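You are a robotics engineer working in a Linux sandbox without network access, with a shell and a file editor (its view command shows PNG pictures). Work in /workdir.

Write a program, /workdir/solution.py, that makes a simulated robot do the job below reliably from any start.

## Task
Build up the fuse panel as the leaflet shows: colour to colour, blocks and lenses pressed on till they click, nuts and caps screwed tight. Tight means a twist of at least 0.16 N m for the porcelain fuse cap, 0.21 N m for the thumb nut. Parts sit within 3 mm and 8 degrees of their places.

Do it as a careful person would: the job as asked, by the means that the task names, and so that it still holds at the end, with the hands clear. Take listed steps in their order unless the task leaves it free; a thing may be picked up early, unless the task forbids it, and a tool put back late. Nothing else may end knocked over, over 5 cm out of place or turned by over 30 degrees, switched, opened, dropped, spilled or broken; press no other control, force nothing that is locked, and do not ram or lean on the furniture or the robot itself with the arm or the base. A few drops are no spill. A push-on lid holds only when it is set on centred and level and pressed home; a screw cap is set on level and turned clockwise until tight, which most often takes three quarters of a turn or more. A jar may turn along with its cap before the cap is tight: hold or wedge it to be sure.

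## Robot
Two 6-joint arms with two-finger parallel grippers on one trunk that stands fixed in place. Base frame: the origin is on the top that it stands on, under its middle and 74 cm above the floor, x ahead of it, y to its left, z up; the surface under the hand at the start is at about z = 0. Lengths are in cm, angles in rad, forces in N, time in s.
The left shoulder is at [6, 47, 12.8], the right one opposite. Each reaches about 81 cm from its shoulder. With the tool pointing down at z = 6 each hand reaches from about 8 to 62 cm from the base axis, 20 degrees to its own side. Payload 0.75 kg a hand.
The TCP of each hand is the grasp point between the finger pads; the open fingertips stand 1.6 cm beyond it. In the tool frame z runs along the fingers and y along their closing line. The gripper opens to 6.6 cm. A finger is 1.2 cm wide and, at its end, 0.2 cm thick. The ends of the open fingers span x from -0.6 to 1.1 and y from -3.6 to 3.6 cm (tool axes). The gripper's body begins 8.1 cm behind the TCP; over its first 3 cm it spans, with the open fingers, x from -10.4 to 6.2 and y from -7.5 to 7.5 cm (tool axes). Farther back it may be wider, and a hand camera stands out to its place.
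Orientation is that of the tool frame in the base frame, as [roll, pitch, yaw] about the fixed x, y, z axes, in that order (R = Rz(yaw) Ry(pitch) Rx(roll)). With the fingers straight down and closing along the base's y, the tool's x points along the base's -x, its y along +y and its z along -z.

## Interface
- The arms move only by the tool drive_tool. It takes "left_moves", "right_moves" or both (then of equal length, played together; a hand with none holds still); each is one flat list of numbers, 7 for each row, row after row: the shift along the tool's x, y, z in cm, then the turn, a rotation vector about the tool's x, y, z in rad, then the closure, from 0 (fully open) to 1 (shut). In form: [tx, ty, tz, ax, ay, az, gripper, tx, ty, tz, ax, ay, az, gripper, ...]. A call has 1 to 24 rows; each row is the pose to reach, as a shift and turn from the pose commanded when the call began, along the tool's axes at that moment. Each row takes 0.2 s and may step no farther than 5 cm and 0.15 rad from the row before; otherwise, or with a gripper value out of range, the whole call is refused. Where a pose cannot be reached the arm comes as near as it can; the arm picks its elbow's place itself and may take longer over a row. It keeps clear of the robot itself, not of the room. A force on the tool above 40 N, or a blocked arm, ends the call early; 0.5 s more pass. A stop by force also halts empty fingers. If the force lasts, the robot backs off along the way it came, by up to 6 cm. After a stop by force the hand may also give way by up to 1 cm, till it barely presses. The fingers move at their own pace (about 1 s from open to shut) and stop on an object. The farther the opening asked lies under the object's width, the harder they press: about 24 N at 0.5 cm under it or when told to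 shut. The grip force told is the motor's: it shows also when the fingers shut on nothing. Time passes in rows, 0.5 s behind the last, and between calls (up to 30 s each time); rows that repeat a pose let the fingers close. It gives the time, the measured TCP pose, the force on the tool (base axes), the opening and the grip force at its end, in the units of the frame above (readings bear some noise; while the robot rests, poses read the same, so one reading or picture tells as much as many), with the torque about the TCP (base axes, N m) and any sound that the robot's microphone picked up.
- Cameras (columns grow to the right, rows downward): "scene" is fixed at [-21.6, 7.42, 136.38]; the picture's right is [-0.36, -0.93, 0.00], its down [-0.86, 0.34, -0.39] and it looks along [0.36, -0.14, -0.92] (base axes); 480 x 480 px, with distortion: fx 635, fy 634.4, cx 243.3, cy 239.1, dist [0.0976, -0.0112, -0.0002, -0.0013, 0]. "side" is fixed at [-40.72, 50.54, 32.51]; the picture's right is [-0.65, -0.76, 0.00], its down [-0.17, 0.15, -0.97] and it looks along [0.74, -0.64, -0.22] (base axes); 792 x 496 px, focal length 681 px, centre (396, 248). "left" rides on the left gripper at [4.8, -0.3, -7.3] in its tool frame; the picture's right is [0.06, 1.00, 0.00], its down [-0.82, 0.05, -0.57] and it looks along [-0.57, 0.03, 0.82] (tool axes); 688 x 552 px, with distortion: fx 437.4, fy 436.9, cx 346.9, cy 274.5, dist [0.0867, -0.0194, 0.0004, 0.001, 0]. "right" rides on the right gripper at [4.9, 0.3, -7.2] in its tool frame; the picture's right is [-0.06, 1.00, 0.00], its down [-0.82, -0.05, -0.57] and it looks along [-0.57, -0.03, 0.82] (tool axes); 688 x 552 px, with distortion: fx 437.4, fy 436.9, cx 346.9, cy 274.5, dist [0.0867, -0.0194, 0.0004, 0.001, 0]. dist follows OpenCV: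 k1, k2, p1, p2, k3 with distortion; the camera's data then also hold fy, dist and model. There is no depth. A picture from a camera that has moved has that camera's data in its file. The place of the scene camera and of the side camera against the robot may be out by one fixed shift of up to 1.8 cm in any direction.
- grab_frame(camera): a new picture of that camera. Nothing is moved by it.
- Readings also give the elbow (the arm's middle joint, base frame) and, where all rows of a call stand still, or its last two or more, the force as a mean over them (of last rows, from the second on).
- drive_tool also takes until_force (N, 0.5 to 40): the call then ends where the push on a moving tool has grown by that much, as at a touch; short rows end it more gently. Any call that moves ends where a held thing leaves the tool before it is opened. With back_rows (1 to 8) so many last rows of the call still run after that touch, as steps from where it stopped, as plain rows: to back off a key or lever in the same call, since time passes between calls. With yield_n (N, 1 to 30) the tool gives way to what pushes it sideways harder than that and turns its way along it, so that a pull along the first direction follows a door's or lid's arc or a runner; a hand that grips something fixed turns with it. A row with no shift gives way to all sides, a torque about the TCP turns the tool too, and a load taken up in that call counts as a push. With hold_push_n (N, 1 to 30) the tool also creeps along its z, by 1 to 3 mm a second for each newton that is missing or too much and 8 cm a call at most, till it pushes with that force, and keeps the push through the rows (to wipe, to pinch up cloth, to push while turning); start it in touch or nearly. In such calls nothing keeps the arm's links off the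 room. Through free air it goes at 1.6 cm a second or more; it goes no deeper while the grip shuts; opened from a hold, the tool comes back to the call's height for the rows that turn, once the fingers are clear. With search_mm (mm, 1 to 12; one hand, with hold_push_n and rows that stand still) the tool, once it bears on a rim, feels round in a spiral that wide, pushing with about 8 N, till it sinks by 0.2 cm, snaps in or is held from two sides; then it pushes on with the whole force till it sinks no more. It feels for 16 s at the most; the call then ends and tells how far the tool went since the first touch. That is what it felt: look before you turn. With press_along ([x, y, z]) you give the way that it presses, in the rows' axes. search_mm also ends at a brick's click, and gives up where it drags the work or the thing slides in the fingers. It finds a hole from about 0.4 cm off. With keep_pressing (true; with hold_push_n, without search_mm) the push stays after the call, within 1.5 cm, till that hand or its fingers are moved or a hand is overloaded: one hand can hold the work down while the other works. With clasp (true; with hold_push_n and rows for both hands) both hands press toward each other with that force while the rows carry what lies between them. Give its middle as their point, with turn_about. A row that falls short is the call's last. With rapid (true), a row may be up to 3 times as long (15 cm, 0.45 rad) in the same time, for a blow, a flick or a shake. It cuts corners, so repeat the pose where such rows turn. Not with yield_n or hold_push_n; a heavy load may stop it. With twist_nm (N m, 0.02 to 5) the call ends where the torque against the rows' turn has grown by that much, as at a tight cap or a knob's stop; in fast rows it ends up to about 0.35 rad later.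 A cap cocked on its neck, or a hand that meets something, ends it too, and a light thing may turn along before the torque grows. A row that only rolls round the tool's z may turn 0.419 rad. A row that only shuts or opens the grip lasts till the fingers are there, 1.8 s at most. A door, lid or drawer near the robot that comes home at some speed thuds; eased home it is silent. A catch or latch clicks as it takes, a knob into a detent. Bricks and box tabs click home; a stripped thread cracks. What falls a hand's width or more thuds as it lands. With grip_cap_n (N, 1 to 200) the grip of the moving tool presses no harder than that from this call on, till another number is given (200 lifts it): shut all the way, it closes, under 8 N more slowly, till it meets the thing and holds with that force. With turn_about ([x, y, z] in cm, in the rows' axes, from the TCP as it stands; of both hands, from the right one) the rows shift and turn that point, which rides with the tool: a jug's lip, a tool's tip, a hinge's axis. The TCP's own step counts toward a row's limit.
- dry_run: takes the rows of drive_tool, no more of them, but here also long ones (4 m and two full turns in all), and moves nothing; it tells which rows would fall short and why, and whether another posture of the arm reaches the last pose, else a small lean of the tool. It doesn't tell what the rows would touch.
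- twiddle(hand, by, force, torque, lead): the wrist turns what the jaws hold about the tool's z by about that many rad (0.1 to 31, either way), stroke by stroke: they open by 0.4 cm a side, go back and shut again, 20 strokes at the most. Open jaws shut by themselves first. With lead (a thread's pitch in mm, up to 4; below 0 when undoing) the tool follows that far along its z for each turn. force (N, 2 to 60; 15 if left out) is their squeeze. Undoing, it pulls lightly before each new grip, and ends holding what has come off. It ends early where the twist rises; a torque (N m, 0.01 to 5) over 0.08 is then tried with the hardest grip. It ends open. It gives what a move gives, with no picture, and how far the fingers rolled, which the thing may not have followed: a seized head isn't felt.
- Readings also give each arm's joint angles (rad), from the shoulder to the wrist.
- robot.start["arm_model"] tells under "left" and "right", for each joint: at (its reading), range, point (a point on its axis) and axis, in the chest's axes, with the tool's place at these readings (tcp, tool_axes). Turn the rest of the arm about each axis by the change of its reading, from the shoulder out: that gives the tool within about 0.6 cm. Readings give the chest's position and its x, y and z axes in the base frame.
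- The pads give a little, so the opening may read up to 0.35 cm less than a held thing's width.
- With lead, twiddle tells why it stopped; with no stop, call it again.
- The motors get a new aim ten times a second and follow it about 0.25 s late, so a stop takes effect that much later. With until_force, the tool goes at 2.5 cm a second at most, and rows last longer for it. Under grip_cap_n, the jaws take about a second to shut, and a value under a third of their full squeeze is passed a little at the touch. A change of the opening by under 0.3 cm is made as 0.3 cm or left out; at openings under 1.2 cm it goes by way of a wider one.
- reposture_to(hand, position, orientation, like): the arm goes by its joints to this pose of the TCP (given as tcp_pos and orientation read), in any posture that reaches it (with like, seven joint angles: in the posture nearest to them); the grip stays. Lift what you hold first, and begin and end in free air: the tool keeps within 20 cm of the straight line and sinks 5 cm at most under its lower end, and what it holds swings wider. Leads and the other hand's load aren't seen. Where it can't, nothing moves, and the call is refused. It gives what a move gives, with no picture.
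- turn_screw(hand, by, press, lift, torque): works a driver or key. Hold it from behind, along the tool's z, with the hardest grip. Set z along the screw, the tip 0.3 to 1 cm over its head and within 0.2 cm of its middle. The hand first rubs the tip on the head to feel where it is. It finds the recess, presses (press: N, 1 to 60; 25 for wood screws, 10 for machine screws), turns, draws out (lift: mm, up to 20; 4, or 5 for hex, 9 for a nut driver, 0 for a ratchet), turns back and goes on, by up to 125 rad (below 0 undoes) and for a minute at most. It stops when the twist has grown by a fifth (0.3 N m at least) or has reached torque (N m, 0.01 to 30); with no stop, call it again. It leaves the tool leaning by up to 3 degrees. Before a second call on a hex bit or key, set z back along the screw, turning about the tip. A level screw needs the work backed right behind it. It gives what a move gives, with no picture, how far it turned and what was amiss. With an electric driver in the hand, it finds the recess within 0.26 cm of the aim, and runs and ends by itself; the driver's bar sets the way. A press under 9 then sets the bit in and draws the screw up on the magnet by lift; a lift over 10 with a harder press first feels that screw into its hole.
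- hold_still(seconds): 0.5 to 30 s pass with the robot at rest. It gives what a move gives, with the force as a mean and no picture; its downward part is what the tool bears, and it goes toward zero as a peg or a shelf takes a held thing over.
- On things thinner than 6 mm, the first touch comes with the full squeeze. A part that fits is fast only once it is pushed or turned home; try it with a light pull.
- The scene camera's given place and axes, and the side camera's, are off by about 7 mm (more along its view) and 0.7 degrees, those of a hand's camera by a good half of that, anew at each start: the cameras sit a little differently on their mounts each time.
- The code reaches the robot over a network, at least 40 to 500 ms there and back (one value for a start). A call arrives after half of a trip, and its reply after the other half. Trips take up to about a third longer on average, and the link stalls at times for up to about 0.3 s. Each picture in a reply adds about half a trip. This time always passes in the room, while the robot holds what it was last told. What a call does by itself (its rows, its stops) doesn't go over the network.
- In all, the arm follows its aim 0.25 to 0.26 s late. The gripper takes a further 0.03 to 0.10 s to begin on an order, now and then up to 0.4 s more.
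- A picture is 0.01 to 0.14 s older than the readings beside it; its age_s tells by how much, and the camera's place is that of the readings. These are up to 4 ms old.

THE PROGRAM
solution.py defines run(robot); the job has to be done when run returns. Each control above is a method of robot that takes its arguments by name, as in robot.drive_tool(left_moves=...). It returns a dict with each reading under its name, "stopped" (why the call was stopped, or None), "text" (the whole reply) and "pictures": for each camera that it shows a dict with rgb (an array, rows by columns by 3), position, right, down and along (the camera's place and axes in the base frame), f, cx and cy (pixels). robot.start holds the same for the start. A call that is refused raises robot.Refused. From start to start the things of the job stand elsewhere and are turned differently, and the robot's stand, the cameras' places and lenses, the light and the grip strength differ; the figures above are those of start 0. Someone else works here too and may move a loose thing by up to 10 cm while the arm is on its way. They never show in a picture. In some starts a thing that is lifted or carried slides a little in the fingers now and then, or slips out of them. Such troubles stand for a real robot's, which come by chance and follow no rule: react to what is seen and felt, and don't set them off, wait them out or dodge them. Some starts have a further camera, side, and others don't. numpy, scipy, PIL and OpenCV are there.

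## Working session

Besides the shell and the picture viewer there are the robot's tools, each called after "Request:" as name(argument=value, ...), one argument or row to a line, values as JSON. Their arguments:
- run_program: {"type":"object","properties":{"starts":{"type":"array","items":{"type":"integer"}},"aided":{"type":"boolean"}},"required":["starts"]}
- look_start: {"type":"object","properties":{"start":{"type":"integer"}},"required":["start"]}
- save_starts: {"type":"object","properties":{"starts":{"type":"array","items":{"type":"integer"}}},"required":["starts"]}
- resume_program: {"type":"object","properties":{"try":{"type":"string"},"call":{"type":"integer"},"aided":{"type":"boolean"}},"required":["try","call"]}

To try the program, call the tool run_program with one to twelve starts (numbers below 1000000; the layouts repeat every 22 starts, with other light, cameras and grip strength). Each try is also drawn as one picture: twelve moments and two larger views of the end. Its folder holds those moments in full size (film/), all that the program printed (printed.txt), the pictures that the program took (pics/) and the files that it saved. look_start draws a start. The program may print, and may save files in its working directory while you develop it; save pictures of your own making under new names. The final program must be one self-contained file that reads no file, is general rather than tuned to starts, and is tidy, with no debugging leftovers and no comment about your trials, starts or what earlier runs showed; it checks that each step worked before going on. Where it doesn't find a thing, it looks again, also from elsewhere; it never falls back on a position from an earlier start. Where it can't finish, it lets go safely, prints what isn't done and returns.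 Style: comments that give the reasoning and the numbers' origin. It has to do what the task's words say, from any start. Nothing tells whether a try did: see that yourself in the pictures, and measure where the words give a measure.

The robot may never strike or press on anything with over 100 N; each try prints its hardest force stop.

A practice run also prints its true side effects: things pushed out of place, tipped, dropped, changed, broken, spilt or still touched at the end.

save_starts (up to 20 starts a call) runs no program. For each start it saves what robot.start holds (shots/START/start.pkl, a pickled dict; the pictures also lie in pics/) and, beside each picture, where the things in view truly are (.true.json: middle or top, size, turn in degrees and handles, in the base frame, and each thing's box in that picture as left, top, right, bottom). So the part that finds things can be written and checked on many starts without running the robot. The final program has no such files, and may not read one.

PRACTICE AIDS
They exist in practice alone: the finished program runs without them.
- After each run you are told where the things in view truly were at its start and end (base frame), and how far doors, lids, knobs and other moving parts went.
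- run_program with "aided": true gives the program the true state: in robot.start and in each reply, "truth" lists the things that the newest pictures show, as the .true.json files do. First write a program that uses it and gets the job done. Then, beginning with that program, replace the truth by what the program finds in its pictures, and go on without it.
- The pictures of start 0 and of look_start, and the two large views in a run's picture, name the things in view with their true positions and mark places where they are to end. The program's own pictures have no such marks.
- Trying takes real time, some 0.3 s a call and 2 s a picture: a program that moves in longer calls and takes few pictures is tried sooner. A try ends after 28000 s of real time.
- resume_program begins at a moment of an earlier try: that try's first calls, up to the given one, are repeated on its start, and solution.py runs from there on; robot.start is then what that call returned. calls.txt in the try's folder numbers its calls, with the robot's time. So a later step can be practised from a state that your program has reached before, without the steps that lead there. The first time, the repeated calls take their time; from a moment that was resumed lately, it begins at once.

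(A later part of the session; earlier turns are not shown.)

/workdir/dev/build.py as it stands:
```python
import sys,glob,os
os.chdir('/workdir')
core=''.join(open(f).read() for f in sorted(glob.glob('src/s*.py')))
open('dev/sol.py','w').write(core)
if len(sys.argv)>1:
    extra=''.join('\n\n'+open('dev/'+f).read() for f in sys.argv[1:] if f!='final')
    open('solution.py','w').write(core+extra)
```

```bash
cd /workdir; cat src/s5_parts.py src/s6_scene.py
```

```text
# ------------------------------------------------------------------- parts

# width: between the fingers when it is built in. waist: height of the middle
# of its coloured area, where it is also held when it is only moved.
Kind = namedtuple('Kind', 'width height waist')
KINDS = {'block': Kind(1.485, 2.06, 1.03), 'ring': Kind(2.48, 1.78, 1.),
         'cartridge': Kind(2.08, 4.8, 3.2), 'nut': Kind(2.92, 1.5, .85),
         'lens': Kind(2.08, 2.1, 1.), 'cap': Kind(4.14, 5.8, 3.6), 'cover': Kind(.8, RIB_TOP, 0.)}
# Which parts a patch of each colour may belong to. Caps come first, since
# their brass collars would pass for nuts.
SEEDS = {'white': ('cap',), 'red': ('ring', 'cartridge'), 'green': ('ring', 'cartridge', 'block'),
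         'blue': ('ring', 'cartridge', 'block'), 'orange': ('lens',), 'brass': ('nut',)}
ON_TABLE = (1., 1., .03, .004, .004, .3)        # spread of a pose that rests on the table
ROUGHLY = (3., 3., 3., .1, .1, .1)              # the same, seen by an arm not yet calibrated


@dataclass(eq=False)
class Part:
    kind: str
    colour: str
    pose: np.ndarray
    score: float = 0.       # how well it matched its best picture: 0.8 and more when sure
    distance: float = 30.   # from where that was taken
    top: float = 0.         # a block's or ring's: evidence that its top is where its pose says

    def __str__(self):
        return f'{self.colour} {self.kind}'

    @property
    def model(self):
        return part_model(self.kind, self.colour, abs(self.pose[2, 2]) < .5)

    @property
    def points(self):
        return apply(self.pose, np.concatenate([shape.points for shape in self.model]))

    @property
    def waist(self):
        return apply(self.pose, [0, 0, KINDS[self.kind].waist])

    @property
    def footprint(self):
        return cv2.convexHull(self.points[:, :2].astype(np.float32))

    @property
    def upright(self):
        return self.pose[2, 2] > .9

    @property
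    def trust(self):
        """Ranks rival readings of one thing.

        From afar a squat part may seem to lie on its side, and a cap explains
        more of a picture than the nut that its collar resembles.
        """
        unlikely = not self.upright and self.kind in ('ring', 'nut', 'lens')
        return self.score - self.distance * (.01 + .004 * unlikely) + .15 * (self.kind == 'cap')

    def resting(self, R, x, y):
        """This part turned to R and lying on the table, with its waist above (x, y)."""
        part = replace(self, pose=pose(R))
        part.pose[:3, 3] = [x, y, 0] - np.r_[part.waist[:2], part.points[:, 2].min()]
        return part


def headed(R, count):
    return [rot_z(k * np.pi / 6) @ R for k in range(count)]


def rests(kind):
    """The usual ways that a part lies on a table, as lists of rotations 30 degrees apart."""
    upright, lying, over = [np.eye(3)], headed(rot_y(np.pi / 2), 12), [rot_x(np.pi)]
    # Which end of a block or ring is its top is settled afterwards.
    return {'block': [headed(np.eye(3), 6), lying, headed(rot_x(np.pi / 2), 12)],
            'ring': [upright], 'cartridge': [upright, lying]}.get(kind, [upright, lying, over])


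def screw_evidence(view, block):
    """Above 0 if the view shows that the block's screws are where its pose says, else below."""
    evidence = 0.
    for side in (1, -1):
        spots = apply(block.pose, [[0, y, 1.03 + side * 1.07] for y in (-1.45, -.48, .48, 1.45)])
        sight = view.camera[:3, 3] - spots.mean(0)
        facing = side * block.pose[:3, 2] @ sight / norm(sight)
        uv = view.project(spots[view.sees(spots)])
        if facing < .2 or len(uv) < 2:
            continue
        around = np.mgrid[-2:3, -2:3].reshape(2, -1).T * 20 / norm(sight)
        green, warm = hues(view.sample(uv[:, None] + around))
        brass = ((warm - green > .05) & (warm > .2)).any(1).mean()
        if brass > .5 or norm(sight) < 38:      # from farther off they may be too small to show
            evidence += side * (2 * brass - 1) * min(facing * 60 / norm(sight), 2)
    return evidence


def funnel_evidence(view, ring):
    """The same for the funnel in a ring's top, which shows from close by and from above.

    The funnel's colour differs from the face round it by 10 % and more; on the
    underside the same two circles differ by under 4 %.
    """
    side, height = round(ring.pose[2, 2]), KINDS['ring'].height
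    circles = apply(ring.pose, lathe([(radius, height * (side > 0)) for radius in (.72, .92)]))
    if not side or ring.distance > 17 or not view.sees(circles).all():
        return 0.
    funnel, face = np.log(view.sample(view.project(circles).reshape(2, -1, 2)) + 10)
    return side * (1. if np.median(abs(funnel - face).mean(1)) > .065 else -1.)


# The two ends of these parts have one outline, and are told apart by a detail.
TOP_MARKS = {'block': screw_evidence, 'ring': funnel_evidence}


def with_top(part, evidence):
    """The part, turned over if that is what the evidence says."""
    over = shift(z=KINDS[part.kind].height) @ pose(rot_y(np.pi)) if evidence < 0 else np.eye(4)
    return replace(part, pose=part.pose @ over, top=abs(evidence))


def measure(view, part, reaches=(10, 4)):
    """The part with its pose on the table refined and scored in this view."""
    window = view.window(part.waist, KINDS[part.kind].height / 2 + 2.6)
    guess = shift(z=-part.points[:, 2].min()) @ part.pose
    found = fit(window, part.model, guess, ON_TABLE, reaches, spacing=4)
    part = replace(part, pose=found.pose, distance=norm(part.waist - view.camera[:3, 3]))
    if part.kind in TOP_MARKS:
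        part = with_top(part, TOP_MARKS[part.kind](window, part))
    match, in_sight = agreement(window, part.model, part.pose)
    return replace(part, score=np.sqrt(match * min(found.quality / .7, 1)) * min(in_sight + .3, 1))


def lined_up(view, part, middle):
    """The part shifted so that one of its own patches of colour lies round the pixel middle."""
    labels = paint(view, part.model, inv(view.camera) @ part.pose)[0]
    coloured = np.array([shape.colour.endswith(part.colour) for shape in part.model] + [False])
    stats, middles = cv2.connectedComponentsWithStats(coloured[labels].astype(np.uint8))[2:]
    height = part.waist[2]
    return [replace(part, pose=shift(*view.ground(middle, height) - view.ground(own, height))
                    @ part.pose)
            for own, area in zip(middles[1:], stats[1:, cv2.CC_STAT_AREA]) if area > 12]


def identify(view, colour, middle, kinds=(), tumbled=False):
    """The part and pose that best explain the patch of colour round the pixel middle.

    A ring on its side has so plain an outline that other things would pass
    for it. It is thought of only if tumbled says that there may be one.
    """
    def match(part):
        return agreement(view, part.model, part.pose)[0]

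    place = view.ground(middle, 1.5)
    view = view.window(place, 6)
    middle = view.project(place)
    options = []
    for kind in kinds or SEEDS[colour]:
        for way in rests(kind):
            tries = [Part(kind, colour, np.eye(4)).resting(R, 0, 0) for R in way]
            under = view.ground(middle, tries[0].waist[2])
            best = max((replace(part, pose=shift(*under[:2]) @ part.pose) for part in tries),
                       key=match)
            options.append(max([best] + lined_up(view, best, middle), key=match))
    options = sorted(((match(part), part) for part in options), key=lambda entry: -entry[0])
    measured = [measure(view, part, (16, 8, 4)) for share, part in options[:3]
                if share > max(.25, .7 * options[0][0])]
    if tumbled and all(part.score < .72 for part in measured):
        # Its area is much the same at any heading, so each one is fitted.
        ring, under = Part('ring', colour, np.eye(4)), view.ground(middle, KINDS['ring'].width / 2)
        measured += [measure(view, ring.resting(R, *under[:2]), (16, 8, 4))
                     for R in headed(rot_y(np.pi / 2), 6)]
    return max(measured, key=lambda part: part.trust, default=None)


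def identify_raised(view, colour, middle, kind):
    """The same for a part that lies on something else: it is read as if at the board's height."""
    floor, view = shift(z=BOARD[2]), copy(view)
    view.camera = inv(floor) @ view.camera
    part = identify(view, colour, middle, [kind], kind == 'ring')
    return part and replace(part, pose=floor @ part.pose)


def triangulated(readings):
    """For any readings (eye, part) whose sight lines meet: (their support, the part there)."""
    for some in (*combinations(readings, 3), *combinations(readings, 2)):
        ways = np.array([(part.waist - eye) / norm(part.waist - eye) for eye, part in some])
        across = np.concatenate([np.eye(3) - np.outer(way, way) for way in ways])
        eyes = np.concatenate([eye - way * (way @ eye) for way, (eye, _) in zip(ways, some)])
        point = np.linalg.lstsq(across, eyes, rcond=None)[0]
        apart = max(angle_between(a, b) for a, b in combinations(ways, 2)) > .25
        if apart and abs(across @ point - eyes).max() < .35 and .3 < point[2] < 8:
            best = max((part for _, part in some), key=lambda part: part.score)
            yield (sum(part.score - .3 for _, part in some),
                   replace(best, pose=shift(*point - best.waist) @ best.pose))


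def patches(view, colour, smallest=.4, largest=40.):
    """The patches of a colour whose area (cm2) is in range: their middle pixels, largest first."""
    mask = view.shows(*((colour, 'glare') if colour == 'brass' else (colour,))).astype(np.uint8)
    mask = cv2.morphologyEx(mask, cv2.MORPH_OPEN, np.ones((3, 3), np.uint8))
    count, labels, stats, middles = cv2.connectedComponentsWithStats(mask)
    found = []
    for i in 1 + np.argsort(-stats[1:, cv2.CC_STAT_AREA]):
        scale = norm(view.ground(middles[i], 1.5) - view.camera[:3, 3]) / view.f
        if smallest < stats[i, cv2.CC_STAT_AREA] * scale ** 2 < largest and scale * view.f < 62:
            found.append(middles[i])
    return found


def on_open_table(view, middle):
    """Whether the table shows round this pixel, as it does not round a printed or fixed thing."""
    circle = lathe([(2.6, 0), (3.4, 0)], *view.ground(middle, 1.)[:2], sides=16)
    u, v = np.round(view.project(circle[view.sees(circle)])).astype(int).T
    return len(u) > 8 and (view.classes[v, u] == COLOUR_INDEX['table']).mean() > .4


def silhouette(view, points):
    """The pixels that the hull of these points covers."""
    mask = np.zeros(view.size[::-1], np.uint8)
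    seen = apply(inv(view.camera), points)
    if seen[:, 2].max() > 1:
        hull = cv2.convexHull(np.round(view.pixels(seen)).astype(np.int32))
        cv2.fillConvexPoly(mask, hull, 1)
    return mask > 0


def vanished(view, part):
    """Whether the view shows bare table where the part was."""
    if view.sees(part.points[::5]).mean() < .5 or norm(part.waist - view.camera[:3, 3]) > 45:
        return False
    window = view.window(part.waist, 15 if part.kind == 'cover' else 5)
    place = silhouette(window, part.points) & ~window.hidden
    return place.sum() > 50 and window.shows('table')[place].mean() > .8


def find_plate(view, model, height, spread):
    """Fit the panel or the cover, starting from any two of its three coloured marks."""
    marks = {colour: [view.ground(middle, height) for middle in patches(view, colour, .5, 12)]
             for colour in SOCKETS}
    guesses = []
    for first, second in combinations(SOCKETS, 2):
        a, b = np.array([[*SOCKETS[colour], height] for colour in (first, second)])
        for p, q in product(marks[first], marks[second]):
            if abs(norm(q - p) / norm(b - a) - 1) < .2:
                R = rot_z(np.arctan2(*(q - p)[1::-1]) - np.arctan2(*(b - a)[1::-1]))
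                guess = pose(R, (p + q) / 2 - R @ (a + b) / 2)
                if all(norm(difference(guess, other) * [1, 1, 1, 9, 9, 9]) > 1.5
                       for other in guesses):
                    guesses.append(guess)
    span = np.array([1.5, 1.5, 0, 0, 0, .12])
    fits = [fit(view, model, guess, spread, start=scan(view, model, guess, span))
            for guess in guesses]
    return max((found for found in fits if found.quality > .6 and found.count > 100),
               key=lambda found: found.quality * found.count, default=None)


# ------------------------------------------------------------------- scene
# What stands on the table is kept as a list of known things, and as a map of
# the places where the table was seen and where something else was.

CELL, CORNER, GRID = .25, np.array([-20., -75.]), (380, 560)
GRID_X, GRID_Y = np.mgrid[:GRID[0], :GRID[1]].astype(np.float32) * CELL + CORNER[:, None, None]
BASE_RADIUS = 9.75
# The robot's guard against meeting itself keeps each hand out of a dome over its arm's base.
DOME_HEIGHT, DOME_RADIUS = 5.5, 10.6
CLUTTER = 7.        # assumed height of anything unknown that is not the leaflet


def cells(points):
    index = np.clip((points[..., :2] - CORNER) / CELL + .5, 0, np.array(GRID) - 1).astype(int)
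    return index[..., 0], index[..., 1]


def round_kernel(radius):
    return cv2.getStructuringElement(cv2.MORPH_ELLIPSE, (2 * round(radius / CELL) + 1,) * 2)


def morph(mask, operation, radius):
    return cv2.morphologyEx(mask.astype(np.uint8), operation, round_kernel(radius)) > 0


def robot_hulls():
    """The trunk's foot, its mast, which leans backward, and the arms' bases and shoulders."""
    hulls = [lathe([(5., 6.)]), lathe([(3.4, 11.)])]
    hulls += [lathe([(2.3, 19 + 2.2 * back)], -back) for back in range(0, 20, 2)]
    for x, y, _ in SHOULDERS.values():
        hulls += [lathe([(radius, top)], x, y)
                  for radius, top in ((BASE_RADIUS, 8.5), (7, 12.5), (4.5, 16))]
    return hulls


class Scene:
    def __init__(self):
        self.panel = None
        self.built = []         # parts in place, with poses in the panel's frame
        self.loose = []
        self.missed = set()     # the sorts of part, as (kind, colour), that had to be searched for
        self.failed_grips = []  # tool poses at which a part could not be picked up or set down
        # How many views showed each cell as table, as a known thing, as paper, as anything else.
        self.votes = np.zeros((4, *GRID), np.int16)

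    def hulls(self, without=None):
        """The convex pieces of all known things, as points in the base frame."""
        things = [(part.model, part.pose) for part in self.loose if part is not without]
        things += [] if self.panel is None else [(panel_model(self.built), self.panel)]
        return [apply(T, shape.points) for model, T in things for shape in model]

    def covered(self, view, least_score):
        """The pixels that the panel and the well-matched parts account for."""
        mask = np.zeros(view.size[::-1], bool)
        for part in self.loose:
            if part.score > least_score or part.kind == 'cover':
                mask |= silhouette(view, part.points)
        if self.panel is not None:
            points = np.concatenate([shape.points for shape in panel_model(self.built)])
            mask |= silhouette(view, apply(self.panel, points))
        return mask

    def overlapping(self, part):
        return [other for other in self.loose
                if cv2.intersectConvexConvex(part.footprint, other.footprint)[0] > .2]

    def add(self, part, overruling=False):
        """Take a part into the list, unless a better reading of the same thing is there."""
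        rivals = self.overlapping(part)
        if part.kind != 'cover' and any(rival.kind == 'cover' for rival in rivals):
            return
        best = part if overruling else max([part] + rivals, key=lambda rival: rival.trust)
        if best.kind in TOP_MARKS:
            best = with_top(best, sum(rival.top * round(rival.pose[:3, 2] @ best.pose[:3, 2])
                                      for rival in [part] + rivals))
        self.loose = [other for other in self.loose if other not in rivals] + [best]

    def identify(self, view, colour, middle):
        return identify(view, colour, middle, tumbled=('ring', colour) in self.missed)

    def look_for_cover(self, view):
        found = find_plate(view, part_model('cover', 'grey'), PLATE, ON_TABLE)
        if found is not None:
            cover = Part('cover', 'grey', found.pose, found.quality,
                         norm(found.pose[:3, 3] - view.camera[:3, 3]))
            covers = [part for part in self.loose if part.kind == 'cover']
            self.loose = [part for part in self.loose if part not in covers]
            self.loose.append(max([cover] + covers, key=lambda part: part.trust))

    def look_for_parts(self, view):
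        self.loose = [part for part in self.loose if not vanished(view, part)]
        for colour in SEEDS:
            # A block is read again and again, since few views show its screws.
            covered = self.covered(view, .75)
            for block in self.loose:
                if block.kind == 'block' and block.top < 2:
                    covered &= ~silhouette(view, block.points)
            for middle in patches(view, colour, 3. if colour == 'white' else .4):
                if not covered[int(middle[1]), int(middle[0])] and on_open_table(view, middle):
                    part = self.identify(view, colour, middle)
                    if part is not None and part.score > .55:
                        self.add(part)

    def stray_patches(self, view, kind, colour, plate):
        """The patches on or beside a plate, panel or cover, that may be a part of this sort."""
        things = [(bare_panel(), self.panel)]
        things += [(part.model, self.panel @ part.pose) for part in self.built]
        things += [(part.model, part.pose) for part in self.loose if part.kind != kind]
        own = np.zeros(view.size[::-1], np.uint8)
        for model, T in things:
            for shape in model:
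                if shape.colour.endswith(colour):
                    own |= silhouette(view, apply(T, shape.points))
        view = copy(view)
        near = silhouette(view, apply(plate, box(0, 0, BOARD[0] + 5, BOARD[1] + 5, 0, BULB_TOP)))
        view.hidden = view.hidden | ~near | (cv2.dilate(own, np.ones((11, 11), np.uint8)) > 0)
        return patches(view, colour, .7)

    def chart(self, view):
        """Enter what the view shows on the table into the map."""
        known = cv2.dilate(self.covered(view, .6).astype(np.uint8), np.ones((15, 15), np.uint8))
        table = cv2.erode(view.shows('table').astype(np.uint8), np.ones((3, 3), np.uint8))
        kinds = np.select([view.hidden, table > 0, known > 0, view.shows('white')], [0, 1, 2, 3], 4)
        seen = apply(inv(view.camera), np.stack([GRID_X, GRID_Y, 0 * GRID_X], -1))
        uv = view.pixels(seen).astype(np.float32)
        kinds = cv2.remap(kinds.astype(np.uint8), uv[..., 0], uv[..., 1], cv2.INTER_NEAREST)
        kinds[(seen[..., 2] < 5) | (norm(seen, axis=2) > 62)] = 0
        self.votes += kinds == np.arange(1, 5)[:, None, None]

    def observe(self, view):
        self.look_for_parts(view)
        self.chart(view)

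    def unknown_heights(self):
        table, known, paper, other = self.votes
        unseen = self.votes.sum(0) == 0
        free = morph(table > 0, cv2.MORPH_OPEN, .5) | (known > paper + other)
        doubt = morph(~free, cv2.MORPH_OPEN, .5)
        # The leaflet stands at the far side, 26 cm high, and leans back by about 20 degrees.
        leaflet = doubt & (GRID_X > 42) & ((paper > other) | unseen & (GRID_X > 45))
        leaflet = morph(morph(leaflet, cv2.MORPH_CLOSE, 3), cv2.MORPH_OPEN, 2.5) & doubt
        slope = np.minimum(np.cumsum(leaflet, axis=0) * CELL * 3, 27)
        return np.maximum(slope, CLUTTER * doubt).astype(np.float32)

    def known_heights(self, without=None):
        heights = np.zeros(GRID, np.float32)
        for points in sorted(self.hulls(without) + robot_hulls(), key=lambda p: p[:, 2].max()):
            corners = np.round((points[:, 1::-1] - CORNER[::-1]) / CELL * 16).astype(np.int32)
            cv2.fillConvexPoly(heights, cv2.convexHull(corners), points[:, 2].max(), shift=4)
        return heights
```

```bash
cd /workdir/dev; python3 build.py final; cd ..; cp -r src src_020; python3 -c "import solution"; awk 'length>100' solution.py | wc -l; wc -l solution.py; python3 -m pyflakes solution.py 2>&1 | head; grep -n "print(\|open(" solution.py; sed -n '/    def build(self, job)/,/def stand_down/p' solution.py; md5sum solution.py
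```

```text
0
2501 solution.py
python3.13: No module named pyflakes
954:    def footprint(self):
2497:        print('The panel is built up.')
2499:        print(f'Stopped, as {trouble}.')
2500:        print('Not done: ' + ', '.join(f'{job.colour} {job.kind}' for job in to_do) + '.')
    def build(self, job):
        """Build one part in, and see that it sits well. After a mishap, go on from what is seen."""
        fast = False
        for attempt in range(TRIES):
            try:
                part = None
                if attempt == 0:
                    self.make_room()
                else:
                    self.empty_hands()
                    self.find_panel()
                    part = self.find_seated(job)
                    needed = sum(other[:2] == job[:2] for other in JOBS[JOBS.index(job):])
                    missing = len(self.candidates(job.kind, job.colour)) < needed
                    unclicked = job.kind in CLICKING and 'snap' not in self.arm.heard
                    if part is None and (missing or attempt > 1):
                        self.salvage(job)
                    elif part and unclicked and attempt % 2 == 0:   # a second push has not helped
                        self.take_out(job, part)
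                        part = None
                if part is None or not (fast and sits_well(job, part)):
                    fast = False
                    if part is None:
                        self.arm.heard = ''
                        self.fetch(job.kind, job.colour)
                        fast = self.install(job)
                    else:
                        self.take_again(job, part)
                        fast = self.fasten(job, again=True)
                    part = self.find_seated(job)
                if not (part and fast and sits_well(job, part)):
                    raise Trouble(f'the {job.colour} {job.kind} is not home in its place')
                return
            except MISHAPS:
                if attempt == TRIES - 1:
                    raise

    def stand_down(self):
97edbc7696597f648a9798134ee76d09  solution.py
```

Request:
run_program(
  starts=[88,89,90,91,92,93,94,95,96,97,98,102],
)

```text
start 88: the program ran to its end; ended at 2167 s after 1007 calls; force stops 0; side effects: none; picture: runs/020_start88/film.png
truly, at the start (base frame, cm): fuse panel middle [28.4, -14.6, 3.0], turned -94.0 degrees; cover plate middle [44.7, -15.5, 0.9], turned -89.0 degrees; green gauge ring middle [12.7, 20.1, 0.9], turned 85.0 degrees; green fuse cartridge middle [50.2, 10.4, 2.4], turned 116.0 degrees; red gauge ring middle [32.1, 8.2, 0.9], turned 140.0 degrees; red fuse cartridge middle [25.9, 13.7, 2.4], turned 26.0 degrees; blue gauge ring middle [16.9, -9.1, 0.9], turned -59.0 degrees; blue fuse cartridge middle [33.5, 14.5, 2.4], turned -45.0 degrees; blue terminal block middle [35.5, -41.7, 0.8], turned -34.0 degrees; green terminal block middle [15.8, -26.2, 0.8], turned -56.0 degrees; thumb nut middle [41.6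, -51.7, 0.8], turned 23.0 degrees; thumb nut middle [16.9, -34.9, 0.8], turned -18.0 degrees; lamp lens middle [16.2, -15.9, 1.1], turned -72.0 degrees; lamp lens middle [34.5, -34.4, 1.1], turned 15.0 degrees; lamp lens middle [56.2, -42.9, 1.1], turned -95.0 degrees; porcelain fuse cap middle [30.8, 20.7, 2.1], turned -132.0 degrees
truly, at the end (base frame, cm): fuse panel middle [28.3, -14.5, 3.0], turned -94.0 degrees; cover plate middle [28.3, -14.4, 4.9], turned -94.0 degrees; green gauge ring middle [31.7, -8.2, 4.0], turned 70.0 degrees; green fuse cartridge middle [31.8, -8.1, 5.9], turned 95.0 degrees; red gauge ring middle [31.3, -14.8, 4.0], turned 116.0 degrees; red fuse cartridge middle [31.3, -14.7, 5.9], turned 6.0 degrees; blue gauge ring middle [30.8, -21.2, 4.0], turned -82.0 degrees; blue fuse cartridge middle [30.9, -21.2, 5.9], turned -68.0 degrees; blue terminal block middle [31.6, -3.9, 2.6], turned 86.0 degrees; green terminal block middle [30.2, -25.4, 2.6], turned -94.0 degrees; thumb nut middle [24.9, -3.4, 5.2], turned 138.0 degrees; thumb nut middle [23.4, -25.0, 5.2], turned 21.0 degrees; lamp lens middle [24.1, -14.2, 5.5], turned -66.0 degrees; lamp lens middle [24.6, -7.7, 5.5], turned -19.0 degrees; lamp lens middle [23.7, -20.7, 5.5], turned 33.0 degrees; porcelain fuse cap middle [31.7, -8.2, 6.0], turned 176.0 degrees
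The panel is built up.

start 89: the program ran to its end; ended at 2600 s after 1080 calls; force stops 0; side effects: none; picture: runs/020_start89/film.png
truly, at the start (base frame, cm): fuse panel middle [14.9, -18.2, 3.0], turned 168.0 degrees; cover plate middle [42.7, -14.5, 0.9], turned -97.0 degrees; green gauge ring middle [11.4, -1.8, 0.9], turned 113.0 degrees; green fuse cartridge middle [6.9, 6.1, 2.4], turned 37.0 degrees; red gauge ring middle [22.2, 10.5, 0.9], turned -142.0 degrees; red fuse cartridge middle [14.4, 25.4, 2.4], turned 61.0 degrees; blue gauge ring middle [37.1, 13.2, 0.9], turned -171.0 degrees; blue fuse cartridge middle [37.4, 4.8, 2.4], turned 146.0 degrees; blue terminal block middle [52.1, -42.2, 0.8], turned 157.0 degrees; green terminal block middle [43.0, -34.2, 0.8], turned -142.0 degrees; thumb nut middle [30.9, -3.1, 0.8], turned 170.0 degrees; thumb nut middle [26.7, -44.7, 0.8], turned 105.0 degrees; lamp lens middle [31.5, -53.9, 1.1], turned -55.0 degrees; lamp lens middle [49.7, -32.9, 1.1], turned 27.0 degrees; lamp lens middle [29.5, -38.7, 1.1], turned 117.0 degrees; porcelain fuse cap middle [30.0, 19.2, 2.1], turned -175.0 degrees
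truly, at the end (base frame, cm): fuse panel middle [14.8, -18.2, 3.0], turned 169.0 degrees; cover plate middle [14.8, -18.2, 4.9], turned 169.0 degrees; green gauge ring middle [20.5, -22.5, 4.0], turned 171.0 degrees; green fuse cartridge middle [20.6, -22.4, 5.9], turned 123.0 degrees; red gauge ring middle [14.2, -21.2, 4.0], turned -122.0 degrees; red fuse cartridge middle [14.2, -21.1, 5.9], turned 46.0 degrees; blue gauge ring middle [7.8, -19.9, 4.0], turned -3.0 degrees; blue fuse cartridge middle [7.9, -19.8, 5.9], turned -84.0 degrees; blue terminal block middle [24.9, -22.8, 2.6], turned 169.0 degrees; green terminal block middle [3.7, -18.6, 2.6], turned 169.0 degrees; thumb nut middle [5.0, -11.9, 5.2], turned 118.0 degrees; thumb nut middle [26.2, -16.2, 5.2], turned -88.0 degrees; lamp lens middle [15.6, -14.1, 5.5], turned -69.0 degrees; lamp lens middle [9.2, -12.8, 5.5], turned 61.0 degrees; lamp lens middle [22.0, -15.3, 5.5], turned -103.0 degrees; porcelain fuse cap middle [20.6, -22.4, 6.0], turned 125.0 degrees
The panel is built up.

start 90: the program ran to its end; ended at 2100 s after 1021 calls; force stops 0; side effects: none; picture: runs/020_start90/film.png
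truly, at the start (base frame, cm): fuse panel middle [23.0, -22.9, 3.0], turned -88.0 degrees; cover plate middle [45.1, -13.9, 0.9], turned -89.0 degrees; green gauge ring middle [17.5, -6.0, 0.9], turned -113.0 degrees; green fuse cartridge middle [15.6, 3.5, 2.4], turned -38.0 degrees; red gauge ring middle [36.2, 5.0, 0.9], turned -102.0 degrees; red fuse cartridge middle [41.4, 23.7, 2.4], turned -127.0 degrees; blue gauge ring middle [50.1, 8.0, 0.9], turned 158.0 degrees; blue fuse cartridge middle [32.4, -1.3, 2.4], turned -75.0 degrees; blue terminal block middle [30.5, -41.3, 0.8], turned 4.0 degrees; green terminal block middle [39.3, -35.6, 0.8], turned -19.0 degrees; thumb nut middle [10.8, -31.3, 0.8], turned -69.0 degrees; thumb nut middle [44.3, -45.2, 0.8], turned 137.0 degrees; lamp lens middle [22.6, -43.0, 1.1], turned -53.0 degrees; lamp lens middle [38.7, -41.1, 1.1], turned -169.0 degrees; lamp lens middle [45.3, -35.3, 1.1], turned 67.0 degrees; porcelain fuse cap middle [27.1, 21.0, 2.1], turned -90.0 degrees
truly, at the end (base frame, cm): fuse panel middle [23.0, -22.9, 3.0], turned -88.0 degrees; cover plate middle [23.0, -22.8, 4.9], turned -88.0 degrees; green gauge ring middle [25.7, -16.4, 4.0], turned -126.0 degrees; green fuse cartridge middle [25.8, -16.2, 6.0], turned -50.0 degrees; red gauge ring middle [25.9, -22.8, 4.0], turned -74.0 degrees; red fuse cartridge middle [26.0, -22.8, 5.9], turned -152.0 degrees; blue gauge ring middle [26.1, -29.3, 4.0], turned 153.0 degrees; blue fuse cartridge middle [26.2, -29.3, 5.9], turned -69.0 degrees; blue terminal block middle [25.2, -12.0, 2.6], turned 92.0 degrees; green terminal block middle [26.0, -33.6, 2.6], turned 92.0 degrees; thumb nut middle [19.2, -33.8, 5.2], turned -19.0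 degrees; thumb nut middle [18.4, -12.2, 5.2], turned -2.0 degrees; lamp lens middle [19.0, -29.5, 5.5], turned -14.0 degrees; lamp lens middle [18.8, -23.0, 5.5], turned -124.0 degrees; lamp lens middle [18.6, -16.5, 5.5], turned 60.0 degrees; porcelain fuse cap middle [26.0, -22.8, 6.0], turned -122.0 degrees
The panel is built up.

start 91: the program ran to its end; ended at 2172 s after 1049 calls; force stops 0; side effects: none; picture: runs/020_start91/film.png
truly, at the start (base frame, cm): fuse panel middle [16.0, -12.3, 3.0], turned -91.0 degrees; cover plate middle [36.4, -9.9, 0.9], turned 88.0 degrees; green gauge ring middle [20.5, 11.7, 0.9], turned -138.0 degrees; green fuse cartridge middle [27.3, 26.9, 2.4], turned -142.0 degrees; red gauge ring middle [40.1, 30.3, 0.9], turned 71.0 degrees; red fuse cartridge middle [36.5, 18.9, 2.4], turned 115.0 degrees; blue gauge ring middle [50.2, 15.9, 0.9], turned 104.0 degrees; blue fuse cartridge middle [12.8, 14.1, 2.4], turned -172.0 degrees; blue terminal block middle [24.5, -45.0, 0.8], turned -88.0 degrees; green terminal block middle [31.4, -34.3, 0.8], turned 30.0 degrees; thumb nut middle [37.5, -42.7, 0.8], turned -37.0 degrees; thumb nut middle [22.5, -38.1, 0.8], turned -89.0 degrees; lamp lens middle [26.1, -32.6, 1.1], turned 111.0 degrees; lamp lens middle [47.5, -32.1, 1.1], turned -162.0 degrees; lamp lens middle [47.0, -38.9, 1.1], turned 157.0 degrees; porcelain fuse cap middle [29.0, 8.6, 2.1], turned -85.0 degrees
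truly, at the end (base frame, cm): fuse panel middle [16.0, -12.3, 3.0], turned -91.0 degrees; cover plate middle [16.0, -12.2, 4.9], turned -91.0 degrees; green gauge ring middle [19.1, -5.9, 4.0], turned -159.0 degrees; green fuse cartridge middle [19.1, -5.8, 5.9], turned -161.0 degrees; red gauge ring middle [19.0, -12.4, 4.0], turned 67.0 degrees; red fuse cartridge middle [19.0, -12.3, 5.9], turned 104.0 degrees; blue gauge ring middle [18.8, -18.9, 4.0], turned -161.0 degrees; blue fuse cartridge middle [18.9, -18.8, 5.9], turned 164.0 degrees; blue terminal block middle [18.8, -1.5, 2.6], turned -91.0 degrees; green terminal block middle [18.4, -23.1, 2.6], turned 89.0 degrees; thumb nut middle [11.6, -23.0, 5.2], turned 34.0 degrees; thumb nut middle [12.0, -1.4, 5.2], turned -171.0 degrees; lamp lens middle [11.8, -12.2, 5.5], turned 157.0 degrees; lamp lens middle [11.7, -18.7, 5.5], turned 9.0 degrees; lamp lens middle [11.9, -5.7, 5.5], turned 131.0 degrees; porcelain fuse cap middle [19.1, -5.8, 6.0], turned 60.0 degrees
The panel is built up.

start 92: the program ran to its end; ended at 2259 s after 999 calls; force stops 0; side effects: none; picture: runs/020_start92/film.png
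truly, at the start (base frame, cm): fuse panel middle [15.3, -22.6, 3.0], turned 177.0 degrees; cover plate middle [44.5, -20.0, 0.9], turned -90.0 degrees; green gauge ring middle [29.4, 0.6, 0.9], turned -25.0 degrees; green fuse cartridge middle [26.0, -5.8, 2.4], turned -162.0 degrees; red gauge ring middle [52.0, 13.2, 0.9], turned -108.0 degrees; red fuse cartridge middle [48.2, 6.9, 2.4], turned -91.0 degrees; blue gauge ring middle [31.0, -11.3, 0.9], turned 172.0 degrees; blue fuse cartridge middle [20.2, -0.9, 2.4], turned 19.0 degrees; blue terminal block middle [39.7, -44.1, 0.8], turned -102.0 degrees; green terminal block middle [33.3, -31.8, 0.8], turned -117.0 degrees; thumb nut middle [41.7, -49.0, 0.8], turned 93.0 degrees; thumb nut middle [22.8, -36.5, 0.8], turned -57.0 degrees; lamp lens middle [50.7, -38.1, 1.1], turned 178.0 degrees; lamp lens middle [10.2, -35.3, 1.1], turned -57.0 degrees; lamp lens middle [30.0, -50.8, 1.1], turned -41.0 degrees; porcelain fuse cap middle [36.0, 15.2, 2.1], turned 61.0 degrees
truly, at the end (base frame, cm): fuse panel middle [15.3, -22.6, 3.0], turned 177.0 degrees; cover plate middle [15.4, -22.6, 4.9], turned 176.0 degrees; green gauge ring middle [21.6, -26.0, 4.0], turned 9.0 degrees; green fuse cartridge middle [21.6, -25.9, 6.0], turned -129.0 degrees; red gauge ring middle [15.1, -25.7, 4.0], turned 59.0 degrees; red fuse cartridge middle [15.2, -25.6, 5.9], turned -77.0 degrees; blue gauge ring middle [8.7, -25.3, 4.0], turned -180.0 degrees; blue fuse cartridge middle [8.7, -25.2, 5.9], turned 16.0 degrees; blue terminal block middle [26.0, -25.8, 2.6], turned -3.0 degrees; green terminal block middle [4.4, -24.6, 2.6], turned -3.0 degrees; thumb nut middle [4.8, -17.8, 5.2], turned 35.0 degrees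; thumb nut middle [26.3, -19.0, 5.2], turned 74.0 degrees; lamp lens middle [15.6, -18.4, 5.5], turned 84.0 degrees; lamp lens middle [22.1, -18.8, 5.5], turned 90.0 degrees; lamp lens middle [9.1, -18.0, 5.5], turned 17.0 degrees; porcelain fuse cap middle [15.2, -25.6, 6.0], turned 167.0 degrees
The panel is built up.

start 93: the program ran to its end; ended at 1288 s after 706 calls; force stops 0; side effects: none; picture: runs/020_start93/film.png
truly, at the start (base frame, cm): fuse panel middle [27.5, -15.0, 3.0], turned -90.0 degrees; cover plate middle [44.3, -19.9, 0.9], turned -88.0 degrees; green gauge ring middle [14.6, -11.3, 0.9], turned 23.0 degrees; green fuse cartridge middle [49.0, 2.1, 2.4], turned 143.0 degrees; red gauge ring middle [24.9, 17.5, 0.9], turned 81.0 degrees; red fuse cartridge middle [8.5, 22.6, 2.4], turned -24.0 degrees; blue gauge ring middle [19.7, 5.0, 0.9], turned 132.0 degrees; blue fuse cartridge middle [46.9, 23.9, 2.4], turned 174.0 degrees; blue terminal block middle [44.6, -41.7, 0.8], turned 165.0 degrees; green terminal block middle [45.0, -50.5, 0.8], turned -89.0 degrees; thumb nut middle [31.3, -39.1, 0.8], turned 78.0 degrees; thumb nut middle [37.3, -38.0, 0.8], turned -151.0 degrees; lamp lens middle [18.0, -30.5, 1.1], turned -92.0 degrees; lamp lens middle [29.1, -33.1, 1.1], turned 21.0 degrees; lamp lens middle [50.2, -46.8, 1.1], turned 171.0 degrees; porcelain fuse cap middle [34.1, 8.6, 2.1], turned 68.0 degrees
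truly, at the end (base frame, cm): fuse panel middle [27.5, -15.0, 3.0], turned -90.0 degrees; cover plate middle [44.5, -19.5, 0.9], turned -89.0 degrees; green gauge ring middle [30.5, -8.6, 4.0], turned 0.0 degrees; green fuse cartridge middle [30.4, -8.6, 5.9], turned 160.0 degrees; red gauge ring middle [30.5, -15.1, 4.0], turned 64.0 degrees; red fuse cartridge middle [30.4, -15.2, 5.9], turned -61.0 degrees; blue gauge ring middle [30.4, -21.6, 4.0], turned 119.0 degrees; blue fuse cartridge middle [30.4, -21.6, 5.9], turned -145.0 degrees; blue terminal block middle [30.1, -4.2, 2.6], turned 90.0 degrees; green terminal block middle [30.1, -25.8, 2.6], turned 90.0 degrees; thumb nut middle [31.3, -39.1, 0.8], turned 78.0 degrees; thumb nut middle [37.3, -38.0, 0.8], turned -151.0 degrees; lamp lens middle [18.0, -30.5, 1.1], turned -92.0 degrees; lamp lens middle [29.1, -33.1, 1.1], turned 21.0 degrees; lamp lens middle [50.2, -46.8, 1.1], turned 171.0 degrees; porcelain fuse cap middle [34.1, 8.6, 2.1], turned 68.0 degrees
Stopped, as the panel is not where it was.
Not done: grey cover, brass nut, brass nut, orange lens, orange lens, orange lens, white cap, white cap, white cap.

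start 94: the program ran to its end; ended at 2841 s after 1171 calls; force stops 0; side effects: none; picture: runs/020_start94/film.png
truly, at the start (base frame, cm): fuse panel middle [23.4, -10.8, 3.0], turned -91.0 degrees; cover plate middle [39.5, -10.0, 0.9], turned -90.0 degrees; green gauge ring middle [27.6, 21.7, 0.9], turned 156.0 degrees; green fuse cartridge middle [31.5, 6.9, 2.4], turned 167.0 degrees; red gauge ring middle [11.7, 4.5, 0.9], turned -15.0 degrees; red fuse cartridge middle [10.1, -4.8, 2.4], turned -109.0 degrees; blue gauge ring middle [14.5, 20.6, 0.9], turned -63.0 degrees; blue fuse cartridge middle [47.1, 15.8, 2.4], turned -33.0 degrees; blue terminal block middle [39.2, -29.0, 0.8], turned 24.0 degrees; green terminal block middle [31.8, -41.8, 0.8], turned -13.0 degrees; thumb nut middle [39.6, -40.0, 0.8], turned 9.0 degrees; thumb nut middle [19.1, -29.2, 0.8], turned 145.0 degrees; lamp lens middle [39.2, -45.0, 1.1], turned -165.0 degrees; lamp lens middle [12.2, -31.3, 1.1], turned 141.0 degrees; lamp lens middle [2.6, -12.3, 1.1], turned 73.0 degrees; porcelain fuse cap middle [26.0, 14.4, 2.1], turned 112.0 degrees
truly, at the end (base frame, cm): fuse panel middle [23.5, -10.5, 3.0], turned -91.0 degrees; cover plate middle [23.5, -10.4, 4.9], turned -90.0 degrees; green gauge ring middle [26.5, -4.1, 4.0], turned 171.0 degrees; green fuse cartridge middle [26.5, -4.0, 5.9], turned 148.0 degrees; red gauge ring middle [26.4, -10.6, 4.0], turned -14.0 degrees; red fuse cartridge middle [26.5, -10.5, 5.9], turned -65.0 degrees; blue gauge ring middle [26.3, -17.0, 4.0], turned -71.0 degrees; blue fuse cartridge middle [26.3, -16.9, 5.9], turned -73.0 degrees; blue terminal block middle [26.2, 0.3, 2.6], turned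 -91.0 degrees; green terminal block middle [25.9, -21.3, 2.6], turned -91.0 degrees; thumb nut middle [19.1, -21.2, 5.2], turned 102.0 degrees; thumb nut middle [19.4, 0.4, 5.2], turned -66.0 degrees; lamp lens middle [19.4, -3.9, 5.5], turned -178.0 degrees; lamp lens middle [19.2, -16.9, 5.5], turned 95.0 degrees; lamp lens middle [19.3, -10.4, 5.5], turned 163.0 degrees; porcelain fuse cap middle [26.6, -4.0, 6.0], turned 131.0 degrees
The panel is built up.

start 95: the program ran to its end; ended at 620 s after 287 calls; force stops 0; side effects: none; picture: runs/020_start95/film.png
truly, at the start (base frame, cm): fuse panel middle [23.5, -10.6, 3.0], turned -88.0 degrees; cover plate middle [39.5, -10.0, 0.9], turned -90.0 degrees; green gauge ring middle [50.1, 22.7, 0.9], turned 64.0 degrees; green fuse cartridge middle [17.3, 19.5, 2.4], turned 25.0 degrees; red gauge ring middle [43.5, 22.7, 0.9], turned 70.0 degrees; red fuse cartridge middle [30.7, 28.8, 2.4], turned -144.0 degrees; blue gauge ring middle [11.9, 6.9, 0.9], turned 19.0 degrees; blue fuse cartridge middle [24.4, 11.3, 2.4], turned -76.0 degrees; blue terminal block middle [6.3, -20.7, 0.8], turned -146.0 degrees; green terminal block middle [40.0, -35.8, 0.8], turned -154.0 degrees; thumb nut middle [42.4, -28.4, 0.8], turned 29.0 degrees; thumb nut middle [21.5, -35.5, 0.8], turned 75.0 degrees; lamp lens middle [4.3, -31.2, 1.1], turned 6.0 degrees; lamp lens middle [51.1, -40.5, 1.1], turned 12.0 degrees; lamp lens middle [34.9, -35.9, 1.1], turned -45.0 degrees; porcelain fuse cap middle [24.5, 21.0, 2.1], turned -42.0 degrees
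truly, at the end (base frame, cm): fuse panel middle [23.5, -10.6, 3.0], turned -88.0 degrees; cover plate middle [39.5, -10.0, 0.9], turned -90.0 degrees; green gauge ring middle [50.1, 22.7, 0.9], turned 64.0 degrees; green fuse cartridge middle [17.3, 19.5, 2.4], turned 25.0 degrees; red gauge ring middle [43.5, 22.7, 0.9], turned 70.0 degrees; red fuse cartridge middle [30.7, 28.8, 2.4], turned -144.0 degrees; blue gauge ring middle [11.9, 6.9, 0.9], turned 19.0 degrees; blue fuse cartridge middle [24.4, 11.3, 2.4], turned -76.0 degrees; blue terminal block middle [25.7, 0.2, 2.6], turned 92.0 degrees; green terminal block middle [40.0, -35.8, 0.8], turned -154.0 degrees; thumb nut middle [42.4, -28.4, 0.8], turned 29.0 degrees; thumb nut middle [21.5, -35.5, 0.8], turned 75.0 degrees; lamp lens middle [4.3, -31.2, 1.1], turned 6.0 degrees; lamp lens middle [51.1, -40.5, 1.1], turned 12.0 degrees; lamp lens middle [34.9, -35.9, 1.1], turned -45.0 degrees; porcelain fuse cap middle [24.5, 21.0, 2.1], turned -42.0 degrees
Stopped, as the blue block is not in its place.
Not done: blue block, green block, green ring, red ring, blue ring, green cartridge, red cartridge, blue cartridge, grey cover, brass nut, brass nut, orange lens, orange lens, orange lens, white cap, white cap, white cap.

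start 96: the program ran to its end; ended at 2490 s after 1047 calls; force stops 0; side effects: none; picture: runs/020_start96/film.png
truly, at the start (base frame, cm): fuse panel middle [27.4, -15.9, 3.0], turned -90.0 degrees; cover plate middle [45.1, -17.7, 0.9], turned -94.0 degrees; green gauge ring middle [36.6, 26.2, 0.9], turned 35.0 degrees; green fuse cartridge middle [20.6, 13.9, 2.4], turned -15.0 degrees; red gauge ring middle [50.5, 4.3, 0.9], turned 107.0 degrees; red fuse cartridge middle [9.5, 1.0, 2.4], turned -104.0 degrees; blue gauge ring middle [14.1, -2.5, 0.9], turned 125.0 degrees; blue fuse cartridge middle [50.2, 20.9, 2.4], turned -84.0 degrees; blue terminal block middle [50.3, -35.6, 0.8], turned 86.0 degrees; green terminal block middle [30.0, -37.9, 0.8], turned 127.0 degrees; thumb nut middle [47.6, -46.2, 0.8], turned -178.0 degrees; thumb nut middle [33.0, -51.3, 0.8], turned 32.0 degrees; lamp lens middle [31.9, -43.9, 1.1], turned 25.0 degrees; lamp lens middle [10.4, -23.9, 1.1], turned -71.0 degrees; lamp lens middle [19.5, -34.9, 1.1], turned 38.0 degrees; porcelain fuse cap middle [13.6, -13.1, 2.1], turned 59.0 degrees
truly, at the end (base frame, cm): fuse panel middle [27.4, -15.8, 3.0], turned -90.0 degrees; cover plate middle [27.4, -15.7, 4.9], turned -89.0 degrees; green gauge ring middle [30.4, -9.3, 4.0], turned 16.0 degrees; green fuse cartridge middle [30.4, -9.3, 5.9], turned -38.0 degrees; red gauge ring middle [30.4, -15.9, 4.0], turned 167.0 degrees; red fuse cartridge middle [30.5, -15.8, 6.0], turned -23.0 degrees; blue gauge ring middle [30.4, -22.4, 4.0], turned 111.0 degrees; blue fuse cartridge middle [30.5, -22.2, 6.0], turned -104.0 degrees; blue terminal block middle [30.0, -5.0, 2.6], turned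 90.0 degrees; green terminal block middle [30.0, -26.6, 2.6], turned -90.0 degrees; thumb nut middle [23.2, -5.0, 5.2], turned 23.0 degrees; thumb nut middle [23.2, -26.6, 5.2], turned -160.0 degrees; lamp lens middle [23.2, -15.8, 5.5], turned 86.0 degrees; lamp lens middle [23.2, -9.3, 5.5], turned -147.0 degrees; lamp lens middle [23.2, -22.3, 5.5], turned 47.0 degrees; porcelain fuse cap middle [30.4, -22.3, 6.0], turned -91.0 degrees
The panel is built up.

start 97: the program ran to its end; ended at 4679 s after 1564 calls; force stops 1, the hardest at 47 N; side effects: none; picture: runs/020_start97/film.png
truly, at the start (base frame, cm): fuse panel middle [19.7, -24.3, 3.0], turned 171.0 degrees; cover plate middle [44.5, -25.2, 0.9], turned -90.0 degrees; green gauge ring middle [54.8, 2.3, 0.9], turned 172.0 degrees; green fuse cartridge middle [9.4, -11.5, 2.4], turned -176.0 degrees; red gauge ring middle [36.8, -0.3, 0.9], turned -44.0 degrees; red fuse cartridge middle [19.7, 6.9, 2.4], turned 85.0 degrees; blue gauge ring middle [36.2, -6.5, 0.9], turned 116.0 degrees; blue fuse cartridge middle [25.5, 2.2, 2.4], turned 38.0 degrees; blue terminal block middle [45.4, -54.8, 0.8], turned -88.0 degrees; green terminal block middle [20.7, -38.8, 0.8], turned 164.0 degrees; thumb nut middle [40.0, -44.1, 0.8], turned 125.0 degrees; thumb nut middle [31.6, -49.3, 0.8], turned 101.0 degrees; lamp lens middle [47.0, -44.1, 1.1], turned 12.0 degrees; lamp lens middle [18.1, -53.7, 1.1], turned 10.0 degrees; lamp lens middle [23.7, -48.3, 1.1], turned 71.0 degrees; porcelain fuse cap middle [12.6, -1.6, 2.1], turned 128.0 degrees
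truly, at the end (base frame, cm): fuse panel middle [20.6, -23.1, 3.0], turned 167.0 degrees; cover plate middle [20.6, -23.1, 4.9], turned 166.0 degrees; green gauge ring middle [26.2, -27.5, 4.0], turned 119.0 degrees; green fuse cartridge middle [26.2, -27.5, 5.9], turned 177.0 degrees; red gauge ring middle [19.9, -26.1, 4.0], turned -164.0 degrees; red fuse cartridge middle [19.8, -26.1, 5.9], turned -50.0 degrees; blue gauge ring middle [13.5, -24.6, 4.0], turned 168.0 degrees; blue fuse cartridge middle [13.6, -24.5, 5.9], turned 30.0 degrees; blue terminal block middle [30.5, -28.1, 2.6], turned 167.0 degrees; green terminal block middle [9.5, -23.2, 2.6], turned 167.0 degrees; thumb nut middle [32.1, -21.5, 5.2], turned -108.0 degrees; thumb nut middle [11.0, -16.5, 5.2], turned -10.0 degrees; lamp lens middle [47.0, -44.1, 1.1], turned 12.0 degrees; lamp lens middle [18.1, -53.7, 1.1], turned 10.0 degrees; lamp lens middle [23.7, -48.3, 1.1], turned 71.0 degrees; porcelain fuse cap middle [12.6, -1.6, 2.1], turned 128.0 degrees
Stopped, as the nut is not on its thread.
Not done: brass nut, orange lens, orange lens, orange lens, white cap, white cap, white cap.

start 98: the program ran to its end; ended at 2326 s after 1037 calls; force stops 0; side effects: none; picture: runs/020_start98/film.png
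truly, at the start (base frame, cm): fuse panel middle [27.7, -16.6, 3.0], turned -88.0 degrees; cover plate middle [44.5, -15.8, 0.9], turned -89.0 degrees; green gauge ring middle [51.4, 2.6, 0.9], turned -158.0 degrees; green fuse cartridge middle [33.1, 10.7, 2.4], turned 51.0 degrees; red gauge ring middle [10.2, -4.0, 0.9], turned -153.0 degrees; red fuse cartridge middle [53.8, 19.4, 2.4], turned 164.0 degrees; blue gauge ring middle [35.0, 1.7, 0.9], turned 65.0 degrees; blue fuse cartridge middle [35.1, 26.7, 2.4], turned -143.0 degrees; blue terminal block middle [35.1, -38.7, 0.8], turned 155.0 degrees; green terminal block middle [15.8, -15.6, 0.8], turned -129.0 degrees; thumb nut middle [23.6, -36.2, 0.8], turned 1.0 degrees; thumb nut middle [27.9, -51.0, 0.8], turned -123.0 degrees; lamp lens middle [50.4, -34.7, 1.1], turned -97.0 degrees; lamp lens middle [7.0, -33.9, 1.1], turned -159.0 degrees; lamp lens middle [37.8, -52.6, 1.1], turned -27.0 degrees; porcelain fuse cap middle [26.4, 7.3, 2.1], turned 138.0 degrees
truly, at the end (base frame, cm): fuse panel middle [27.7, -16.5, 3.0], turned -88.0 degrees; cover plate middle [27.7, -16.4, 4.9], turned -87.0 degrees; green gauge ring middle [30.4, -10.0, 4.0], turned -120.0 degrees; green fuse cartridge middle [30.5, -9.9, 5.9], turned 36.0 degrees; red gauge ring middle [30.6, -16.4, 4.0], turned -121.0 degrees; red fuse cartridge middle [30.6, -16.3, 5.9], turned 137.0 degrees; blue gauge ring middle [30.8, -23.0, 4.0], turned -66.0 degrees; blue fuse cartridge middle [30.9, -22.9, 5.9], turned -161.0 degrees; blue terminal block middle [29.9, -5.6, 2.6], turned -88.0 degrees; green terminal block middle [30.6, -27.2, 2.6], turned -88.0 degrees; thumb nut middle [23.1, -5.9, 5.2], turned 156.0 degrees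; thumb nut middle [23.8, -27.4, 5.2], turned 33.0 degrees; lamp lens middle [23.5, -16.6, 5.5], turned 145.0 degrees; lamp lens middle [23.7, -23.1, 5.5], turned 162.0 degrees; lamp lens middle [23.2, -10.2, 5.5], turned 56.0 degrees; porcelain fuse cap middle [30.9, -22.9, 6.0], turned 127.0 degrees
The panel is built up.

start 102: the program ran to its end; ended at 2439 s after 1116 calls; force stops 0; side effects: none; picture: runs/020_start102/film.png
truly, at the start (base frame, cm): fuse panel middle [27.5, -15.0, 3.0], turned -90.0 degrees; cover plate middle [44.0, -18.2, 0.9], turned -91.0 degrees; green gauge ring middle [49.1, 19.3, 0.9], turned -103.0 degrees; green fuse cartridge middle [48.7, 2.3, 2.4], turned -165.0 degrees; red gauge ring middle [36.9, 19.1, 0.9], turned -8.0 degrees; red fuse cartridge middle [28.1, 24.2, 2.4], turned -62.0 degrees; blue gauge ring middle [15.7, 13.7, 0.9], turned 19.0 degrees; blue fuse cartridge middle [13.5, -15.7, 2.4], turned 51.0 degrees; blue terminal block middle [33.2, -40.1, 0.8], turned -92.0 degrees; green terminal block middle [27.1, -33.1, 0.8], turned -22.0 degrees; thumb nut middle [43.1, -38.4, 0.8], turned -176.0 degrees; thumb nut middle [16.3, -32.8, 0.8], turned 66.0 degrees; lamp lens middle [41.4, -45.7, 1.1], turned -33.0 degrees; lamp lens middle [16.6, -26.0, 1.1], turned -61.0 degrees; lamp lens middle [26.1, -54.4, 1.1], turned 65.0 degrees; porcelain fuse cap middle [7.5, 6.8, 2.1], turned 99.0 degrees
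truly, at the end (base frame, cm): fuse panel middle [27.5, -14.8, 3.0], turned -90.0 degrees; cover plate middle [27.5, -14.7, 4.9], turned -90.0 degrees; green gauge ring middle [30.4, -8.4, 4.0], turned -121.0 degrees; green fuse cartridge middle [30.5, -8.4, 5.9], turned -127.0 degrees; red gauge ring middle [30.4, -14.9, 4.0], turned -145.0 degrees; red fuse cartridge middle [30.4, -14.8, 5.9], turned -85.0 degrees; blue gauge ring middle [30.4, -21.4, 4.0], turned 1.0 degrees; blue fuse cartridge middle [30.5, -21.3, 6.0], turned 39.0 degrees; blue terminal block middle [30.0, -4.0, 2.6], turned -90.0 degrees; green terminal block middle [30.1, -25.6, 2.6], turned -90.0 degrees; thumb nut middle [23.2, -4.1, 5.2], turned -4.0 degrees; thumb nut middle [23.3, -25.7, 5.2], turned 145.0 degrees; lamp lens middle [23.2, -8.4, 5.5], turned -38.0 degrees; lamp lens middle [23.3, -14.9, 5.5], turned -12.0 degrees; lamp lens middle [23.3, -21.4, 5.5], turned 28.0 degrees; porcelain fuse cap middle [30.5, -21.3, 6.0], turned 109.0 degrees
The panel is built up.
```

```bash
cd /workdir/runs; for s in 93 95 97; do ls 020_start$s 020_start$s/pics | head -20; ls 020_start$s/pics | wc -l; done
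```

```text
020_start93:
calls.txt
film
film.png
pics
printed.txt
solution.py

020_start93/pics:
000_left.json
000_left.png
000_right.json
000_right.png
000_scene.json
000_scene.png
000_side.json
000_side.png
004_right.json
004_right.png
007_right.json
370
020_start95:
calls.txt
film
film.png
pics
printed.txt
solution.py

020_start95/pics:
000_left.json
000_left.png
000_right.json
000_right.png
000_scene.json
000_scene.png
000_side.json
000_side.png
003_right.json
003_right.png
006_right.json
196
020_start97:
calls.txt
film
film.png
pics
printed.txt
solution.py

020_start97/pics:
000_left.json
000_left.png
000_right.json
000_right.png
000_scene.json
000_scene.png
000_side.json
000_side.png
003_right.json
003_right.png
007_right.json
270
```

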